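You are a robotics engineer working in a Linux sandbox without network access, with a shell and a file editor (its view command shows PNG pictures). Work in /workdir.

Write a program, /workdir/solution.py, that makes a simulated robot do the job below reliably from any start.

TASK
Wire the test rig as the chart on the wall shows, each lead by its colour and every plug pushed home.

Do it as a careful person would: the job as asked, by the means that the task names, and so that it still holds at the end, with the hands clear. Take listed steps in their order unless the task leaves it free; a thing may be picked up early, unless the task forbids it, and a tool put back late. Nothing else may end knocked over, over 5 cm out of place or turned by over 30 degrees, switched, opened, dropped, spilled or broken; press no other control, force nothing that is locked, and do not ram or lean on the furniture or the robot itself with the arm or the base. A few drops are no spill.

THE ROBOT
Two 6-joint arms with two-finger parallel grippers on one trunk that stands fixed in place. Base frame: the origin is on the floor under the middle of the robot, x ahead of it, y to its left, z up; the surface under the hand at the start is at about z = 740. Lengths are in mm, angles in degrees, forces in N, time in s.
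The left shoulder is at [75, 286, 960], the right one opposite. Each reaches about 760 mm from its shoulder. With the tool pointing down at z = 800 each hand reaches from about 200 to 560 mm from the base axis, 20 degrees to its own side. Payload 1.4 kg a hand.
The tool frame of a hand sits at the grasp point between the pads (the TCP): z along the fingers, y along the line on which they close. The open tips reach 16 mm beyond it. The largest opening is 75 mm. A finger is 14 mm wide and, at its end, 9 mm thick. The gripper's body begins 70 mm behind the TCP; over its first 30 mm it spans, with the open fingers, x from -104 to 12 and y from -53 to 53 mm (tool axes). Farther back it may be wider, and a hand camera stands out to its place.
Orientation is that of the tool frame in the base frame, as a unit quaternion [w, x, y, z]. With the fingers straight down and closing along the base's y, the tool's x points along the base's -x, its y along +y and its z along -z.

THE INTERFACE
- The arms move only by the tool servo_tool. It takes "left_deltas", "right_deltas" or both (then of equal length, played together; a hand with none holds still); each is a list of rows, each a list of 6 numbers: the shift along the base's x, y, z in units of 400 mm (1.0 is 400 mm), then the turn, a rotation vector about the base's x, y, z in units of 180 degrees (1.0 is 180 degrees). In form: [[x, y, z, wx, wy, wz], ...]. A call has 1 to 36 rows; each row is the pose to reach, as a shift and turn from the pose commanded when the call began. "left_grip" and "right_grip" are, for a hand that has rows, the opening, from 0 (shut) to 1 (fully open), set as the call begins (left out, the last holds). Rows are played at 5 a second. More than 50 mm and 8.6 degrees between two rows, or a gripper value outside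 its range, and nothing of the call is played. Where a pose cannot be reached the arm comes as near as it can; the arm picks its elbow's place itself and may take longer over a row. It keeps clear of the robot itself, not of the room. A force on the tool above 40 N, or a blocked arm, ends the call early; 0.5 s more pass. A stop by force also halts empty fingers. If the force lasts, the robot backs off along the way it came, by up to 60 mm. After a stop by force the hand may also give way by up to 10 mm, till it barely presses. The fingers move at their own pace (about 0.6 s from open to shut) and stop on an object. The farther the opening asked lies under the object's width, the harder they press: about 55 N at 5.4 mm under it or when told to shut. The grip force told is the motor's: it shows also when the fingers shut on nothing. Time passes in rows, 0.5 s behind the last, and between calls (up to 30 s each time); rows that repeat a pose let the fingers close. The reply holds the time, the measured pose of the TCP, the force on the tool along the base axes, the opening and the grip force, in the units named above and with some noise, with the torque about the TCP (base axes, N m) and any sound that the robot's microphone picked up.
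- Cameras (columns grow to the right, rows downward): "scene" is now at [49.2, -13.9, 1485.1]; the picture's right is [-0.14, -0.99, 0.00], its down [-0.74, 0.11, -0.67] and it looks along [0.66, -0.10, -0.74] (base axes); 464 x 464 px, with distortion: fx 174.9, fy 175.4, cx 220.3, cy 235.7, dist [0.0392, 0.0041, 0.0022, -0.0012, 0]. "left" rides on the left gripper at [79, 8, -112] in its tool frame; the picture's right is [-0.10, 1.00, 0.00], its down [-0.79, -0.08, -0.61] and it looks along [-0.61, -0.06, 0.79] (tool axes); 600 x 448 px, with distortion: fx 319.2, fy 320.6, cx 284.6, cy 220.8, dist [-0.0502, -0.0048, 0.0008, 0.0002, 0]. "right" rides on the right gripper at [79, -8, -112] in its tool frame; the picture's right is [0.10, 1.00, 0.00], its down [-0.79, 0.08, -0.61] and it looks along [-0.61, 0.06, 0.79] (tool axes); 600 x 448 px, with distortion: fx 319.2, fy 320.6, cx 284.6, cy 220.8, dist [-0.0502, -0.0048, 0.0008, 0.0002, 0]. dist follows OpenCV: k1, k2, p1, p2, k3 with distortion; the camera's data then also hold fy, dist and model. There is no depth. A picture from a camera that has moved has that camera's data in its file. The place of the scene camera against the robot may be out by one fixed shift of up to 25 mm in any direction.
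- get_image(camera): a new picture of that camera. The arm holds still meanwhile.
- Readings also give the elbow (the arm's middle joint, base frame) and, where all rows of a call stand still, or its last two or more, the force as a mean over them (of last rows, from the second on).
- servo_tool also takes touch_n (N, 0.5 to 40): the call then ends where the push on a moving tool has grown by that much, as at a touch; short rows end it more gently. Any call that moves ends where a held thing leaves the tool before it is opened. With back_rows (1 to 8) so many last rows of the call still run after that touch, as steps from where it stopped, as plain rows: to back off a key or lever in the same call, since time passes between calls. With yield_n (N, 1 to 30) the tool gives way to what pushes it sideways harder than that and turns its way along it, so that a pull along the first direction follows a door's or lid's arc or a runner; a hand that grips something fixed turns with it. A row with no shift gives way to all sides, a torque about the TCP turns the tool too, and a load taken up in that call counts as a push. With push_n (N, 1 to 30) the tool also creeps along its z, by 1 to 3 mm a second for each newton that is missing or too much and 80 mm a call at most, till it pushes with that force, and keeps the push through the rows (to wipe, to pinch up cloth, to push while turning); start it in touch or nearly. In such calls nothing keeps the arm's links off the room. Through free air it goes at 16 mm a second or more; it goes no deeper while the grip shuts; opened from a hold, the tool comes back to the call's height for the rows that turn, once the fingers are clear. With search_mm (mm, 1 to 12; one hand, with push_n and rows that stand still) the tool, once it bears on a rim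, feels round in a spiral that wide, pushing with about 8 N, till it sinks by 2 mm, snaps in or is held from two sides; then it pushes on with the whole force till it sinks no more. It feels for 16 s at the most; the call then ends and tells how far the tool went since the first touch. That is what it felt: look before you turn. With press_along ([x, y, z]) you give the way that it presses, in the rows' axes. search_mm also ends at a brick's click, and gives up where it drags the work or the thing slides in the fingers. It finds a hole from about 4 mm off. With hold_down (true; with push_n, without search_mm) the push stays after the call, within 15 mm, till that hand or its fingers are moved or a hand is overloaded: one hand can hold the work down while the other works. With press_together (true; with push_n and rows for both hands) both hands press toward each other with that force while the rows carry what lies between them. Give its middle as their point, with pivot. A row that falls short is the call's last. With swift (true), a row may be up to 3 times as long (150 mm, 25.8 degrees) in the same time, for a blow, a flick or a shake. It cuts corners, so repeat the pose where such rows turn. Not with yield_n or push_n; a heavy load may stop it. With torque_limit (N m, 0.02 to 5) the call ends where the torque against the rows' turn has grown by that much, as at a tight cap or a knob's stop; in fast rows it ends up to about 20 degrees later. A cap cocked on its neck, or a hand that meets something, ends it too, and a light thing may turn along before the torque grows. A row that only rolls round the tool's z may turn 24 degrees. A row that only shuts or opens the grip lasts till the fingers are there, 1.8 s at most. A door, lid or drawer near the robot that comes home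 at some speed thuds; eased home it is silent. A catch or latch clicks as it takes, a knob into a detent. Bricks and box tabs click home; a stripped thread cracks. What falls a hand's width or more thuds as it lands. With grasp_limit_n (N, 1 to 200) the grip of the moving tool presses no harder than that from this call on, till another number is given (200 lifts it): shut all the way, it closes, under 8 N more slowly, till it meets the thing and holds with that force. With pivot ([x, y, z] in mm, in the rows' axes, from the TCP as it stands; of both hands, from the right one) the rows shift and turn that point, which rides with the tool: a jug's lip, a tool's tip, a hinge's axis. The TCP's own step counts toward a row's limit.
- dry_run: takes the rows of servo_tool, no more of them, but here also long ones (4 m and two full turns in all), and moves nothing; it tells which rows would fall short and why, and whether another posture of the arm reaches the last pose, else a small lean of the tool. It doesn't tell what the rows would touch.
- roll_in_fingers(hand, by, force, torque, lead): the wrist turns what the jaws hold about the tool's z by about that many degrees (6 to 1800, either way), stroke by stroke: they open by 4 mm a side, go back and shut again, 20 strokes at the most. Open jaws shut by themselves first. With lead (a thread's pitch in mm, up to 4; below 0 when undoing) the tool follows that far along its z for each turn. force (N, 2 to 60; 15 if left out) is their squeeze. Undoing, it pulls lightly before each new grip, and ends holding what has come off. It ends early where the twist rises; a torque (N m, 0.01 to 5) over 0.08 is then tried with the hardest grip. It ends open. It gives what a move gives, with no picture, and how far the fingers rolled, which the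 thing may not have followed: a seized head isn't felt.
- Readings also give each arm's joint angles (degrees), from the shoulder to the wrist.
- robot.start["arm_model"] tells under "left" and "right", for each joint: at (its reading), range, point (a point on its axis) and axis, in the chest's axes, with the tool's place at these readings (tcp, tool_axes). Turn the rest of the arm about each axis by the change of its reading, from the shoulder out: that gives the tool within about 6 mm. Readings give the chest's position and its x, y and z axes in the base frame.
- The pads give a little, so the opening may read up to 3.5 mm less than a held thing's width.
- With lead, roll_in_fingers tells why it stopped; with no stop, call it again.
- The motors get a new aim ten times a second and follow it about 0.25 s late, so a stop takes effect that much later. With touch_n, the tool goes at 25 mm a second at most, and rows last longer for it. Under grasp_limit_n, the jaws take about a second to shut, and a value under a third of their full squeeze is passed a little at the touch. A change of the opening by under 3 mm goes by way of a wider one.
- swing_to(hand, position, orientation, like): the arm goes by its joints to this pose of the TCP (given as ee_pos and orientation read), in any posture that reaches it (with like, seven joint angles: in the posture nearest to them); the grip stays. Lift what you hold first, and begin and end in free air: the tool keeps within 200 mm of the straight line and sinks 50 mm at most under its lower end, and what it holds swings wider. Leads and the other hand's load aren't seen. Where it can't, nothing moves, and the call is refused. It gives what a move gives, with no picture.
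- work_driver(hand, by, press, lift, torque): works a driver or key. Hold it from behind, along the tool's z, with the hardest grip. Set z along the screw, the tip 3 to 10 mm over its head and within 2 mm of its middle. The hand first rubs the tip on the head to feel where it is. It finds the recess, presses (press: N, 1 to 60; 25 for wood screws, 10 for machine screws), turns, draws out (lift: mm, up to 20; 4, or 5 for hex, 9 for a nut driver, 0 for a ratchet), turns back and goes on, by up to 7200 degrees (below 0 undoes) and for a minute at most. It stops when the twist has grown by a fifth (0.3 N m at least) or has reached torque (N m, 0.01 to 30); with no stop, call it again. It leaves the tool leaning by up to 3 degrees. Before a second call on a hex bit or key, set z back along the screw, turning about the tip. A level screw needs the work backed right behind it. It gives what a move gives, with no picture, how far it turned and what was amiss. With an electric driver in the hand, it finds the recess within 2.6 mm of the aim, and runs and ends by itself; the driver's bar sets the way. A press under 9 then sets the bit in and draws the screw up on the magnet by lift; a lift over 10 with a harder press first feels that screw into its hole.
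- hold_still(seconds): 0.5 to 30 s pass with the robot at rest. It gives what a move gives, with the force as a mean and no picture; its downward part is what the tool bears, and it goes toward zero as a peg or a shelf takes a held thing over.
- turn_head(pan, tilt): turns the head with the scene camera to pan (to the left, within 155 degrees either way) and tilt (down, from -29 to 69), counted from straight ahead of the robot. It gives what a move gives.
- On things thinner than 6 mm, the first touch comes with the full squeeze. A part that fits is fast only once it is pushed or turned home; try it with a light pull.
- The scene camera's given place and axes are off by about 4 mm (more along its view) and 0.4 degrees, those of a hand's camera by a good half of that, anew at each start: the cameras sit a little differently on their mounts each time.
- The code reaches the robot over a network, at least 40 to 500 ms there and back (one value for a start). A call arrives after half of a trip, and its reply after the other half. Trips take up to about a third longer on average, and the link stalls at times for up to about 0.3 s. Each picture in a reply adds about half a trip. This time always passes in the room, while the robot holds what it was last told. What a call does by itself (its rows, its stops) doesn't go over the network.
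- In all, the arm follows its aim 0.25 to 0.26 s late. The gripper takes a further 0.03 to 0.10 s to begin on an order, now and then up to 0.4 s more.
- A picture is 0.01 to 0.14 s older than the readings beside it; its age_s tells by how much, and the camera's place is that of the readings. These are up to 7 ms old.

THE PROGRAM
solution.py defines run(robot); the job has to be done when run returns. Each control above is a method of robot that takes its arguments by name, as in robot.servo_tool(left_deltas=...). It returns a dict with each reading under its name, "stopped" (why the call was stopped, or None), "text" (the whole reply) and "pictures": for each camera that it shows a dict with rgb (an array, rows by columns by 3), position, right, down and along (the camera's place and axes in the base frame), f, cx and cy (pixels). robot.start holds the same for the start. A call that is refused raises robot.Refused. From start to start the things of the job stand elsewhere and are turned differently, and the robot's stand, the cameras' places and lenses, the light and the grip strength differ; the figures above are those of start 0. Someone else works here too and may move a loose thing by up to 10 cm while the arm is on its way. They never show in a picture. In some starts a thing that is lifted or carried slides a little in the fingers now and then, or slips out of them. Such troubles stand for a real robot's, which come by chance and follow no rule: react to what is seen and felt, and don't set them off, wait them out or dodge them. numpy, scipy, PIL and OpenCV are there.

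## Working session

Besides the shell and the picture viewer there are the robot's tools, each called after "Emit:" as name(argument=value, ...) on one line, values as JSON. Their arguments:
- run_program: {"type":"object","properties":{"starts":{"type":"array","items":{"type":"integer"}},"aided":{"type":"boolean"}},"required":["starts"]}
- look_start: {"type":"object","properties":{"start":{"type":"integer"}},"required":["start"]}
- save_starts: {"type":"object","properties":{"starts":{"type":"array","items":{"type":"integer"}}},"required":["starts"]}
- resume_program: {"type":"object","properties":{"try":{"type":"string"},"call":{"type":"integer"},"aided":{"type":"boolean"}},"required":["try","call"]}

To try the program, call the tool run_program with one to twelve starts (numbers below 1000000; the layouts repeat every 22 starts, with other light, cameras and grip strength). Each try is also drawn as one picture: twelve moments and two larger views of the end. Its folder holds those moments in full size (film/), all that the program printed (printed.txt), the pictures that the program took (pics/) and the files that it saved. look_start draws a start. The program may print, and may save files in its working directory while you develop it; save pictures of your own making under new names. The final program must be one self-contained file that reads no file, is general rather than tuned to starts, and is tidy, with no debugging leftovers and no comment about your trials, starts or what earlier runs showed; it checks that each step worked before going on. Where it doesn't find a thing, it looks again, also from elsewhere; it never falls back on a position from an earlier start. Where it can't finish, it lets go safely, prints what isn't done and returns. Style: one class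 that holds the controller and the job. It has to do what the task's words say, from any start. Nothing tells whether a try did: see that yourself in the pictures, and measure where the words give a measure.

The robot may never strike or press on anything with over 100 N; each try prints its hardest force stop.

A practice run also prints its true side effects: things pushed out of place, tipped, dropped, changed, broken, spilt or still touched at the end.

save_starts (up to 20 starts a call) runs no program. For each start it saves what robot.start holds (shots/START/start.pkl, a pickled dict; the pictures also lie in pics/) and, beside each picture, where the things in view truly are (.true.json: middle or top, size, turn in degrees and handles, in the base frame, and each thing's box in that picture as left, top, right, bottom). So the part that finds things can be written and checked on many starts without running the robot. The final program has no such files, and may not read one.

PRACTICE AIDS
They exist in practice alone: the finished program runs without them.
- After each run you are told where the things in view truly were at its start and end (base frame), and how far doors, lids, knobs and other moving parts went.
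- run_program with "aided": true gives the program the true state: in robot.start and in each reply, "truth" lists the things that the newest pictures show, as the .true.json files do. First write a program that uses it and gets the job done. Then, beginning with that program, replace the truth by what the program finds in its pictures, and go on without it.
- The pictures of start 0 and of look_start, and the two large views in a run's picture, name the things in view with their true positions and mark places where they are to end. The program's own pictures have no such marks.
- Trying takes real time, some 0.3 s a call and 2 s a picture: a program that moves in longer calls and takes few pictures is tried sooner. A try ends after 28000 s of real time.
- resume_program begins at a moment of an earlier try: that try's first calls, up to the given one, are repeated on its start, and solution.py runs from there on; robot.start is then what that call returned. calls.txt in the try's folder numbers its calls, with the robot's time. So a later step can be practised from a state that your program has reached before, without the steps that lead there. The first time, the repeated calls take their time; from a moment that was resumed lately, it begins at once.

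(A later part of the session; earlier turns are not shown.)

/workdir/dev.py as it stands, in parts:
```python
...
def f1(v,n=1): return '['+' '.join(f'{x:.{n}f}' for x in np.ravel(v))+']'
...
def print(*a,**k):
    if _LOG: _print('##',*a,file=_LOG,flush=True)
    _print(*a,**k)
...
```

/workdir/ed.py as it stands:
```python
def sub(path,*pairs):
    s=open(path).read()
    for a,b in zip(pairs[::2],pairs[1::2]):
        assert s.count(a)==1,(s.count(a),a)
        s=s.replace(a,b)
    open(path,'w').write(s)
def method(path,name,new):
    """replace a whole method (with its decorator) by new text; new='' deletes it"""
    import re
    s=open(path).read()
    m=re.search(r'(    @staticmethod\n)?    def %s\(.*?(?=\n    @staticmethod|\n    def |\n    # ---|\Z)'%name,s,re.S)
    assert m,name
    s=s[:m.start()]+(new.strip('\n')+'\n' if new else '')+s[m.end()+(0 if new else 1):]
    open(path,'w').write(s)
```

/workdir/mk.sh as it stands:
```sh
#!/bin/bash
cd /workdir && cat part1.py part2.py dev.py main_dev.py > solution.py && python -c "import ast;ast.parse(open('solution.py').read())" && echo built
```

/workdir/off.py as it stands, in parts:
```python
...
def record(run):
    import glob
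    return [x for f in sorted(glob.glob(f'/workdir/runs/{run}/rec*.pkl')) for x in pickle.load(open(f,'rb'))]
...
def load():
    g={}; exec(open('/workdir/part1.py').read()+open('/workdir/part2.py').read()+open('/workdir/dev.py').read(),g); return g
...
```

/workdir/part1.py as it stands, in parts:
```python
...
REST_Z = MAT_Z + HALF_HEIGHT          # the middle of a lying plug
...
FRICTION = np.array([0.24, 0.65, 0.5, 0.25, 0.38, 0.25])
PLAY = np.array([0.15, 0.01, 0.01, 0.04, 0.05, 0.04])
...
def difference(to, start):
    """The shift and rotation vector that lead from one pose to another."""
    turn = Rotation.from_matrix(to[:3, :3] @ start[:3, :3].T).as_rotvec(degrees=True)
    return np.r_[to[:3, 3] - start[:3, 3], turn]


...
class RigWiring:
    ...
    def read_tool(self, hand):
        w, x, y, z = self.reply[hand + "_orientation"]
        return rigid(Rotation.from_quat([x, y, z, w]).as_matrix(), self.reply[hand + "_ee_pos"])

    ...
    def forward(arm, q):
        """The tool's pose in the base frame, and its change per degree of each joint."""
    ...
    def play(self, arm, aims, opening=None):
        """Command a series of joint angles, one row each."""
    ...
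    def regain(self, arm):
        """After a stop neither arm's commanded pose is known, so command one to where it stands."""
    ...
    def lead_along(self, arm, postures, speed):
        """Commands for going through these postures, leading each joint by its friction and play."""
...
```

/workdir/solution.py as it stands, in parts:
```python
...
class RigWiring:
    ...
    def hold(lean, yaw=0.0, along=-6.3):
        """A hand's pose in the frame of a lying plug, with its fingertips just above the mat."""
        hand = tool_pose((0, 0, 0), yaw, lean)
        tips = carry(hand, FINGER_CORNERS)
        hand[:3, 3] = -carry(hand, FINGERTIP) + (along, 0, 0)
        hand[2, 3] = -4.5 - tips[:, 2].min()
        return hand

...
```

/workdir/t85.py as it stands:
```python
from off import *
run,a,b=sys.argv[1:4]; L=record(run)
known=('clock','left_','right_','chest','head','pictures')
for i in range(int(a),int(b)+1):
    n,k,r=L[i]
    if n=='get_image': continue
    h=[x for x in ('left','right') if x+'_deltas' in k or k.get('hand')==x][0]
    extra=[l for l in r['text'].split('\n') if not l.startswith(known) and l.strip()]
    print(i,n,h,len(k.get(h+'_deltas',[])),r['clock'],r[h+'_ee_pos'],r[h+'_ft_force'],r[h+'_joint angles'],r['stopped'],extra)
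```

```bash
cd /workdir && python t85.py 041_start142 296 326; sed -n 196,240p runs/041_start142/log.txt; cat off.py
```

```text
296 servo_tool right 5 692.6 [362.2, -156.7, 757.3] [-2.2, 0.4, 3.6] [12.3, 26.0, 0.0, 141.9, -16.5, 53.0, -44.1] None ["right joints allow a turn about the tool's z of: [170.0, -70.0]"]
298 servo_tool right 5 695.4 [349.5, -156.8, 764.7] [1.0, -2.3, 0.1] [13.0, 22.7, 0.0, 143.8, -14.4, 53.5, -43.3] None ["right joints allow a turn about the tool's z of: [170.0, -70.0]"]
300 servo_tool right 5 698.1 [351.7, -153.9, 754.9] [0.0, -1.0, 2.5] [13.3, 25.6, 0.0, 143.9, -17.9, 53.2, -44.2] None ["right joints allow a turn about the tool's z of: [170.0, -70.0]"]
302 servo_tool right 6 701.1 [354.7, -150.1, 757.1] [-0.7, -5.5, 7.2] [13.3, 25.8, 0.0, 143.9, -19.2, 51.9, -44.9] None ["right joints allow a turn about the tool's z of: [170.0, -70.0]"]
303 servo_tool right 6 703.8 [371.6, -178.2, 772.6] [2.3, 1.0, -2.8] [7.2, 22.5, 0.0, 145.4, -19.6, 49.6, -51.5] None ["right joints allow a turn about the tool's z of: [180.0, -60.0]"]
304 servo_tool right 26 710.0 [411.2, -170.7, 800.4] [0.7, 0.7, 1.9] [29.4, 19.3, 0.0, 142.0, -24.4, 116.4, 20.5] None ["right joints allow a turn about the tool's z of: [100.0, -140.0]"]
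305 servo_tool right 6 712.1 [418.2, -170.5, 798.9] [0.9, 1.6, 0.5] [28.8, 20.6, 0.0, 140.9, -25.2, 116.0, 20.0] None ["right joints allow a turn about the tool's z of: [100.0, -140.0]"]
307 servo_tool right 7 715.1 [431.6, -171.3, 804.3] [-5.5, 1.3, 3.4] [27.5, 21.2, 0.0, 136.5, -20.1, 115.0, 18.5] None ["right joints allow a turn about the tool's z of: [100.0, -140.0]"]
309 servo_tool right 9 718.8 [432.1, -171.2, 803.6] [-11.9, -1.3, 6.0] [27.4, 21.3, 0.0, 135.9, -19.2, 114.7, 18.5] None ["right joints allow a turn about the tool's z of: [100.0, -140.0]"]
311 servo_tool right 8 722.0 [430.3, -170.3, 812.8] [2.4, -0.4, -1.9] [30.6, 21.1, 0.0, 134.8, -17.3, 121.6, 15.9] None ["right joints allow a turn about the tool's z of: [100.0, -140.0]"]
312 servo_tool right 20 727.0 [352.5, -148.1, 785.7] [-0.3, -0.1, 3.0] [25.4, 15.3, 0.0, 157.0, -39.8, 83.3, -9.7] None ["right joints allow a turn about the tool's z of: [130.0, -110.0]"]
313 servo_tool right 7 729.3 [351.0, -148.3, 766.5] [-0.3, 0.0, 3.0] [25.4, 21.6, 0.0, 157.4, -46.3, 83.5, -8.9] None ["right joints allow a turn about the tool's z of: [130.0, -110.0]"]
314 servo_tool right 4 731.1 [350.6, -148.3, 765.4] [-0.9, 0.5, 2.8] [25.4, 22.0, 0.0, 157.5, -46.6, 83.2, -8.9] None ["right joints allow a turn about the tool's z of: [130.0, -110.0]"]
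315 servo_tool right 8 733.6 [381.2, -150.0, 813.4] [0.6, -0.5, -3.0] [25.3, 11.4, 0.0, 153.2, -35.4, 87.3, -12.9] None ["right joints allow a turn about the tool's z of: [130.0, -100.0]"]
316 servo_tool right 4 735.6 [381.4, -150.1, 813.5] [0.6, 0.4, -3.6] [25.3, 11.4, 0.0, 153.2, -35.4, 87.2, -13.1] None ["right joints allow a turn about the tool's z of: [130.0, -100.0]"]
317 servo_tool right 4 737.3 [409.2, -151.6, 823.8] [-1.7, -0.9, 1.3] [25.3, 13.7, 0.0, 150.0, -38.1, 90.7, -17.4] None ["right joints allow a turn about the tool's z of: [140.0, -100.0]"]
318 servo_tool right 4 739.1 [422.7, -153.6, 842.3] [0.2, -1.3, -3.4] [26.0, 11.9, 0.0, 148.6, -37.3, 94.2, -20.6] None ["right joints allow a turn about the tool's z of: [140.0, -100.0]"]
319 servo_tool right 16 743.3 [329.5, -148.6, 936.5] [-3.2, -2.4, -0.2] [31.5, 16.6, 0.0, 95.3, 66.3, 93.3, -3.1] None ["right joints allow a turn about the tool's z of: [120.0, -120.0]"]
321 servo_tool right 17 748.5 [378.8, -145.1, 813.5] [-0.6, 0.5, 2.3] [15.4, 13.7, 0.0, 142.1, -12.9, 58.2, -37.8] None ["right joints allow a turn about the tool's z of: [160.0, -80.0]"]
323 servo_tool right 8 751.8 [375.9, -141.5, 776.6] [0.3, -0.7, 2.0] [15.7, 22.5, 0.0, 143.0, -21.6, 57.2, -38.2] None ["right joints allow a turn about the tool's z of: [160.0, -80.0]"]
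325 servo_tool right 6 754.6 [377.6, -140.6, 766.3] [-1.6, -1.2, 5.4] [15.8, 25.3, 0.0, 143.0, -24.8, 57.2, -37.9] None ["right joints allow a turn about the tool's z of: [160.0, -80.0]"]
 297/ 87   at [-94.8 -91.2 -34.6] 70 0.62 miss [3.9 -7.7 2.7]
 299/ 88   at [-96.6 -89.6 -35.5] 71 0.86 miss [-2.7 1.3 10.4]
 301/ 89   at [-99.2 -88.3 -35.3] 72 0.72 miss [0.4 -3.0 0.9]
 302/ 89   width 11.7 50.0
 306/ 90   rig 0.88 580 [0.0 0.0] [1.1 0.8 -0.6 0.1 0.0 0.2]
 308/ 91   rig 0.85 546 [0.4 0.0 -0.3 0.1 0.0 -0.0]
 308/ 91   held 0.41 24 [0.1 0.5 -0.3]
 308/ 91   again [11.4 -2.6 14.4]
 310/ 92   before [11.9 -3.6 13.5]
## purple plug for SOUND: something holds the purple plug back
 317/ 92 ===== purple SOUND clock 737.3 real 712
 320/ 93 seen purple [-120 -90] [('[-94 -80]', 66, '[1.09 0.00]')]
 320/ 93 taking purple right [0 -45 0] 
 322/ 94   hover ('[-93.7 -79.7 -36.2]', 67, '[1.03 0.78]')
 324/ 95   at [-92.4 -77.9 -36.4] 67 0.86 miss [9.2 -19.7 24.5]
 326/ 96   at [-92.5 -77.3 -36.1] 67 0.88 miss [10.7 -21.1 14.4]
 328/ 97   at [-91.6 -77.1 -35.9] 67 0.91 miss [7.0 -15.0 19.8]
 330/ 98   at [-92.4 -76.6 -35.7] 68 0.88 miss [9.6 -18.7 14.4]
 332/ 99   at [-91.5 -77.1 -35.7] 67 0.89 miss [2.1 -8.3 15.2]
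 334/100   at [-88.9 -77.7 -35.9] 67 0.88 miss [6.6 -6.2 7.0]
## purple plug for SOUND: the fingers did not get around the purple plug
 336/100 ===== green SERVO clock 770.6 real 768
 339/101 seen green [-269 -403] [('[-267 -403]', -99, '[1.03 0.00]'), ('[-213 -61]', 75, '[0.73 0.00]')]
 341/102 tug green [-267 -403] ('right', '[-255 -299]', 30, -12, '[3 25 12 83 30 35 87 70 4]')
 345/103   lead 38 [0.0 -0.0 0.0] [16.3 4.4 10.2] width 0.0
## green plug for SERVO: the fingers did not shut on the green lead alone
 347/103 ===== green SERVO clock 795.3 real 791
 350/104 seen green [-267 -403] [('[-210 -55]', 83, '[1.05 0.00]'), ('[-264 -404]', -98, '[1.01 0.00]')]
 352/105 tug green [-264 -404] ('right', '[-232 -272]', 70, -12, '[6 24 12 75 29 35 84 68 4]')
 356/106   lead 38 [0.6 -0.2 0.0] [17.5 2.5 10.0] width 0.0
## green plug for SERVO: the fingers did not shut on the green lead alone
 358/106 ===== green D clock 819.8 real 813
 361/107 seen green [-210 -55] [('[-212 -56]', 81, '[1.05 0.00]')]
 361/107 taking green right [0 -45 0] 
 363/108   hover ('[-211.5 -56.7 -34.4]', 81, '[1.07 0.85]')
 365/109   at [-211.8 -56.3 -34.4] 81 0.74 miss [0.1 -22.4 22.1]
 367/110   at [-211.0 -56.5 -34.2] 81 0.89 miss [6.8 -21.8 13.8]
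 369/111   at [-211.0 -56.0 -34.1] 81 0.74 miss [-0.2 -20.0 18.7]
 371/112   at [-210.3 -55.6 -33.4] 81 0.72 miss [4.5 -24.2 13.8]
 373/113   at [-210.1 -55.0 -33.1] 81 0.76 miss [-5.9 -12.5 12.0]
 375/114   at [-208.1 -55.1 -31.7] 81 0.58 miss [2.1 -17.8 8.7]
## green plug for D: the fingers did not get around the green plug
 376/114 ===== green D clock 854.7 real 840
 379/115 seen green [-212 -56] [('[-208 -50]', 79, '[1.09 0.00]')]
 379/115 taking green right [0 -45 0] 
import pickle, numpy as np, cv2, importlib, sys
np.set_printoptions(precision=2,suppress=True,linewidth=170)
class Fake:
    class Refused(Exception): pass
    def __init__(s,start): s.start=start
def start(n): return pickle.load(open(f'/workdir/shots/{n}/start.pkl','rb'))
def record(run):
    import glob
    return [x for f in sorted(glob.glob(f'/workdir/runs/{run}/rec*.pkl')) for x in pickle.load(open(f,'rb'))]
def rec(run):
    L=record(run)
    for n,k,r in L:
        for p in r.get('pictures',{}).values():
            p['rgb']=cv2.imdecode(np.frombuffer(p['rgb'],np.uint8),1)
    return L
class Replay:
    """answers picture requests from a record, in order"""
    class Refused(Exception): pass
    def __init__(s,run):
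        s.L=rec(run); s.start=s.L[0][2]; s.i=0
        s.pics=[i for i,(n,k,r) in enumerate(s.L) if n=='get_image']; s.k=0
    def turn_head(s,**k): pass
    def get_image(s,camera):
        i=s.pics[s.k]; s.k+=1; s.i=i
        assert s.L[i][1]['camera']==camera,(s.L[i][1],camera)
        return s.L[i][2]
    def sync(s,w,k=None):
        if k is not None: s.k=k
        i=s.pics[s.k]; c=s.L[i][1]['camera']
        for j in range(i,-1,-1):
            if 'left_ee_pos' in s.L[j][2]: w.reply=s.L[j][2]; break
        for a in w.arms.values(): w.take_reply(a,w.reply)
        return w.arms.get(c)
def bgr(view,g=0.7): return np.ascontiguousarray((255*(view.rgb/255)**g).astype(np.uint8)[:,:,::-1])
def draw(w,view,pts=None,scale=2,flip=True,col=(0,255,255),im=None):
    if im is None: im=cv2.resize(bgr(view),None,fx=scale,fy=scale,interpolation=cv2.INTER_CUBIC)
    if pts is None: pts=w.rig_edges[:,:3]
    for u,v in w.pixels(view,pts):
        if abs(u)<2000 and abs(v)<2000: cv2.circle(im,(int((u+.5)*scale*8),int((v+.5)*scale*8)),6,col,-1,cv2.LINE_AA,3)
    return np.ascontiguousarray(im[::-1,::-1]) if flip else im
def load():
    g={}; exec(open('/workdir/part1.py').read()+open('/workdir/part2.py').read()+open('/workdir/dev.py').read(),g); return g
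class Moment:
    """the controller as it was just before picture k of a run"""
    def __init__(s,run,g):
        s.L=record(run); s.snaps=dict(pickle.load(open(f'/workdir/runs/{run}/snaps.pkl','rb'))); s.g=g
        s.pics=[i for i,(n,k,r) in enumerate(s.L) if n=='get_image']; s.start=s.L[0][2]
    def reply(s,k):
        r=dict(s.L[s.pics[k]][2]); r['pictures']={c:dict(p,rgb=cv2.imdecode(np.frombuffer(p['rgb'],np.uint8),1)) for c,p in r['pictures'].items()}; return r
    def get_image(s,camera): s.last=s.reply(s.k); return s.last
    def at(s,k):
        if not hasattr(s,'w'): s.w=s.g['RigWiring'](Fake(s.start if 'arm_model' in s.start and 'left' in s.start['pictures'] else start(0)))
        w=s.w; w.__dict__.update(pickle.loads(s.snaps[k])); s.k=k; old(w); w.robot=SimpleNamespace(get_image=s.get_image,last=s.reply(k))
        a=w.arms[s.L[s.pics[k]][1]['camera']]; return w,a,w.look(a)
from types import SimpleNamespace

def old(w):
    for a in w.arms.values():
        if not hasattr(a,'link'):
            a.link=a.q; st=w.state.copy(); w.state[a.lasting]-=w.offset(a,a.q)-st[a.lasting]-st[a.passing]
```

```bash
cd /workdir && cat > t88.py <<'E'
from off import *
import os
g=load(); W=g['RigWiring']; diff=g['difference']
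allv=[]
for run in sorted(os.listdir('runs')):
    if not (run[:3] in('032','033','034','035','041')): continue
    S=pickle.load(open(f'runs/{run}/snaps.pkl','rb')); ev=[]
    for k,s in S:
        d=pickle.loads(s); a=d['busy']
        if a is None or a.adrift: continue
        e=diff(W.forward(a,a.aim)[0],W.forward(a,a.q)[0]); v=(np.linalg.norm(e[:3]),np.linalg.norm(e[3:]),np.abs(a.aim-a.q)[3:].max()); allv.append(v)
        if v[0]>18 or v[1]>4 or v[2]>2.5: ev.append(f'{k}:{v[0]:.0f}mm,{v[1]:.1f},{v[2]:.1f}')
    if ev: print(run,' '.join(ev[:30]))
A=np.array(allv); print(len(A)); print(np.percentile(A,[50,90,99],axis=0))
E
python t88.py
```

```text
033_start74 112:59mm,11.6,11.7 113:92mm,19.2,15.0
034_start108 93:24mm,3.9,1.4 94:28mm,3.8,1.0 95:29mm,5.3,3.1 96:30mm,4.7,1.5
035_start127 61:18mm,2.2,0.6 63:20mm,2.5,0.6
041_start140 172:21mm,2.7,0.9 178:18mm,2.2,0.7
041_start142 90:29mm,7.5,6.0 91:22mm,8.1,6.5 92:18mm,7.7,6.7 93:29mm,7.1,4.4 94:32mm,6.7,3.3 95:33mm,7.1,3.5 96:39mm,8.3,3.7 97:30mm,6.8,4.3 98:44mm,9.4,4.5 99:29mm,6.6,4.2 100:41mm,8.9,5.0 101:29mm,6.4,0.7 102:31mm,6.9,2.4 103:32mm,6.5,2.0 104:25mm,6.1,2.0 105:27mm,7.0,2.1 106:32mm,6.8,6.0 107:31mm,6.9,5.1 108:31mm,6.9,3.0 109:31mm,7.0,3.5 110:37mm,8.3,3.9 111:32mm,7.0,3.8 112:45mm,9.8,3.3 113:28mm,6.4,3.6 114:43mm,9.5,3.3 115:29mm,6.5,5.3 116:31mm,6.9,3.2 117:33mm,7.4,3.7 118:40mm,8.7,4.1 119:32mm,7.2,4.0
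041_start152 86:24mm,2.6,0.8 87:23mm,3.8,1.4 88:29mm,4.1,1.9 89:27mm,4.8,2.3 90:33mm,4.8,2.4
7878
[[ 4.05  0.68  0.56]
 [ 6.66  1.03  0.92]
 [13.52  1.97  1.64]]
```

```bash
cd /workdir && grep -E "^ *[0-9]+/(109|11[0-5]) |^##" runs/033_start74/log.txt | head -20; echo; grep -E "^ *[0-9]+/ (9[0-9]) |^##" runs/034_start108/log.txt | head -24; echo;  grep -E "^ *[0-9]+/ (8[3-9]|9[0-3]) |^##" runs/041_start152/log.txt | head -24
```

```text
## While pushing: the arm was stopped: stopped in row 11 (right hand): the held thing left the tool; the commanded pose is now the measured one
## purple plug for SOUND: the purple plug slipped out
 376/109 seen purple [-255 330] []
 380/110 tug purple [-150 -120] ('right', '[-90 -188]', 40, 10, '[-56 -22 35 -30 -52 4]')
 384/111   lead 33 [-3.3 4.0 0.0] [-1.6 1.8 4.5] width 1.5
 385/111   drawn 1.5
 389/112 seen purple [-180 -172] [('[-93 -164]', -130, '[0.83 0.01]')]
 391/113 taking purple right [3 -15 24] ('to', '[-120 -90]', 40, True)
## purple plug for SOUND: the purple plug is not where it was seen
 394/114 ===== green SERVO clock 782.9 real 819
 396/115 seen green [-207 -414] [('[-209 -413]', -82, '[1.17 0.00]')]
 396/115 taking green right [0 -45 0] 
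## All plugs are home.
## clock 1319.4 calls 638 pics 191 real 1479

## While pushing: the arm was stopped: stopped in row 15 (left hand): the force on the tool passed its limit at 40 N (the readings are from after the stop); the commanded pose is now the measured one
 346/ 90   hover ('[-46.4 40.0 -36.0]', 89, '[1.03 0.79]')
 348/ 91   at [-45.6 40.4 -35.5] 88 0.71 miss [0.6 -4.0 20.2]
 350/ 92   at [-45.8 41.2 -35.6] 88 0.77 miss [0.1 -5.4 16.3]
 352/ 93   at [-45.6 41.9 -35.0] 88 0.76 miss [-0.1 -5.6 16.2]
 354/ 94   at [-45.9 41.9 -35.0] 88 0.79 miss [0.6 -5.7 15.0]
 356/ 95   at [-45.4 42.1 -34.6] 87 0.84 miss [0.3 -5.7 15.2]
 358/ 96   at [-44.8 42.5 -34.9] 87 0.66 miss [0.2 -5.0 14.2]
## purple plug for SOUND: the fingers did not get around the purple plug
 359/ 96 ===== purple SOUND clock 751.5 real 763
 362/ 97 seen purple [-48 32] [('[-47 40]', 88, '[1.09 0.00]')]
 364/ 98 tug purple [-47 40] ('right', '[-59 -88]', -80, 10, '[-2 -25 12 -99 -30 35 -103 -70 4]')
 368/ 99   lead 40 [-0.8 -0.1 0.0] [-3.4 0.6 4.8] width 2.2
 369/ 99   drawn 2.2
## All plugs are home.
## clock 1243.4 calls 601 pics 168 real 1351

 301/ 83 taking purple right [-14 -44 -33] ('to', '[-150 -150]', 60, True)
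 303/ 84   hover ('[-45.3 41.5 -36.8]', 89, '[1.06 0.89]')
 305/ 85   at [-45.6 42.7 -36.5] 88 0.72 miss [-1.1 -6.7 19.1]
 307/ 86   at [-45.6 43.3 -35.6] 88 0.72 miss [-1.5 -7.7 15.8]
 309/ 87   at [-45.3 43.5 -35.3] 88 0.75 miss [-1.1 -8.0 15.5]
 311/ 88   at [-44.2 44.5 -35.7] 88 0.76 miss [-1.5 -7.0 15.1]
 313/ 89   at [-44.3 44.4 -35.3] 88 0.75 miss [-1.3 -7.2 14.9]
 315/ 90   at [-44.0 44.4 -36.4] 88 0.74 miss [-1.2 -7.0 15.0]
## purple plug for SOUND: the fingers did not get around the purple plug
 316/ 90 ===== purple SOUND clock 659.0 real 604
 319/ 91 seen purple [-47 34] [('[-47 40]', 87, '[1.09 0.00]')]
 321/ 92 tug purple [-47 40] ('right', '[-59 -84]', -90, -12, '[-100 -30 35 -103 -70 4]')
 325/ 93   lead 35 [-0.8 0.0 0.0] [-0.9 0.4 2.9] width 1.7
 326/ 93   drawn 1.4
## All plugs are home.
## clock 1101.0 calls 527 pics 154 real 1022
```

```bash
cd /workdir && cat > t89.py <<'E'
from off import *
import os
from scipy.spatial.transform import Rotation as R
allv=[]
def rd(r,h):
    w,x,y,z=r[h+'_orientation']; return np.array(r[h+'_ee_pos']),R.from_quat([x,y,z,w])
for run in sorted(os.listdir('runs')):
    if not (run[:3] in('034','035','041')): continue
    L=record(run); cmd={h:rd(L[0][2],h) for h in('left','right')}; ev=[]
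    for i,(n,k,r) in enumerate(L):
        if n=='swing_to':
            w,x,y,z=k['orientation']; cmd[k['hand']]=(np.array(k['position']),R.from_quat([x,y,z,w]))
        if n!='servo_tool': continue
        h='left' if 'left_deltas' in k else 'right'; rows=np.array(k[h+'_deltas'])
        p,q=cmd[h]; cmd[h]=(p+rows[-1,:3]*400,R.from_rotvec(rows[-1,3:]*180,degrees=True)*q)
        if r['stopped'] or len(rows)<4 or np.abs(rows[-1]-rows[-3]).max()>1e-9 or np.abs(rows[-1]).max()<1e-6: continue
        a,b=rd(r,h); v=(np.linalg.norm(cmd[h][0]-a),np.degrees((cmd[h][1]*b.inv()).magnitude())); allv.append(v)
        if v[0]>20 or v[1]>4: ev.append(f'{i}:{v[0]:.0f},{v[1]:.1f}')
    if ev: print(run,' '.join(ev[:20]))
A=np.array(allv); print(len(A)); print(np.percentile(A,[50,90,99],axis=0))
E
python t89.py
```

```text
034_start108 351:24,3.9 353:28,3.8 355:29,5.3 357:30,4.7
035_start127 209:20,2.5
041_start140 593:23,2.3 640:21,2.7 724:32,1.5
041_start142 303:29,6.3 304:33,6.4 305:29,7.5 307:22,8.1 309:18,7.7 311:25,6.6 312:32,7.0 313:32,7.2 315:24,5.7 317:24,5.8 318:26,5.7 319:29,7.1 321:32,6.7 323:33,7.1 325:39,8.3 327:30,6.8 329:44,9.4 331:29,6.6 333:41,8.9 336:23,5.3
041_start152 306:24,2.6 308:23,3.8 310:29,4.1 312:27,4.8 314:33,4.8
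7576
[[ 4.19  0.62]
 [ 7.03  1.03]
 [23.82  5.6 ]]
```

```bash
cd /workdir && cat > tmp/e1.py <<'E'
from ed import *
method('part1.py','move','''
    def move(self, arm, postures, speed, opening=None):
        """Move through these postures in free air, and learn how much lead each joint needs.

        An arm that ends far from its command gets a new one, since the old may no longer hold.
        """
        aims = self.lead_along(arm, postures, speed)
        arm.link = ([arm.link] + postures)[-2]
        used = np.outer((-1, 1), postures[-1] - arm.link) > 1.0
        self.play(arm, aims + aims[-1:] * 2, opening)
        lag = difference(arm.command, self.read_tool(arm.hand))
        if np.linalg.norm(lag[:3]) > 26 or np.linalg.norm(lag[3:]) > 4.5:
            self.note("  astray", f1(lag))  # dev
            self.regain(arm)
            aims = self.lead_along(arm, postures[-1:], speed)
            self.play(arm, aims + aims[-1:] * 2)
            return
        usual = np.outer((-1, 1), FRICTION + PLAY)
        arm.leads += used * (0.25 * np.clip(postures[-1] - arm.link, -0.4, 0.4) + 0.08 * (usual - arm.leads))
''')
E
PYTHONPATH=. python tmp/e1.py && ./mk.sh && python fin.py
```

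```text
built
1893 lines; over 100: 102 over 110: 1
1492 111 looks = [(end + (0, 60 * inward, 0), 0), (np.array([-125, end[1] + 50 * inward, REST_Z]), 15 * inward)]
```

```bash
cd /workdir && cat > tmp/e1.py <<'E'
from ed import *
sub('part2.py','''        looks = [(end + (0, 60 * inward, 0), 0), (np.array([-125, end[1] + 50 * inward, REST_Z]), 15 * inward)]
''','''        looks = [(end + (0, 60 * inward, 0), 0),
                 (np.array([-125, end[1] + 50 * inward, REST_Z]), 15 * inward)]
''')
E
PYTHONPATH=. python tmp/e1.py && ./mk.sh && python fin.py
```

```text
built
1894 lines; over 100: 101 over 110: 0
```

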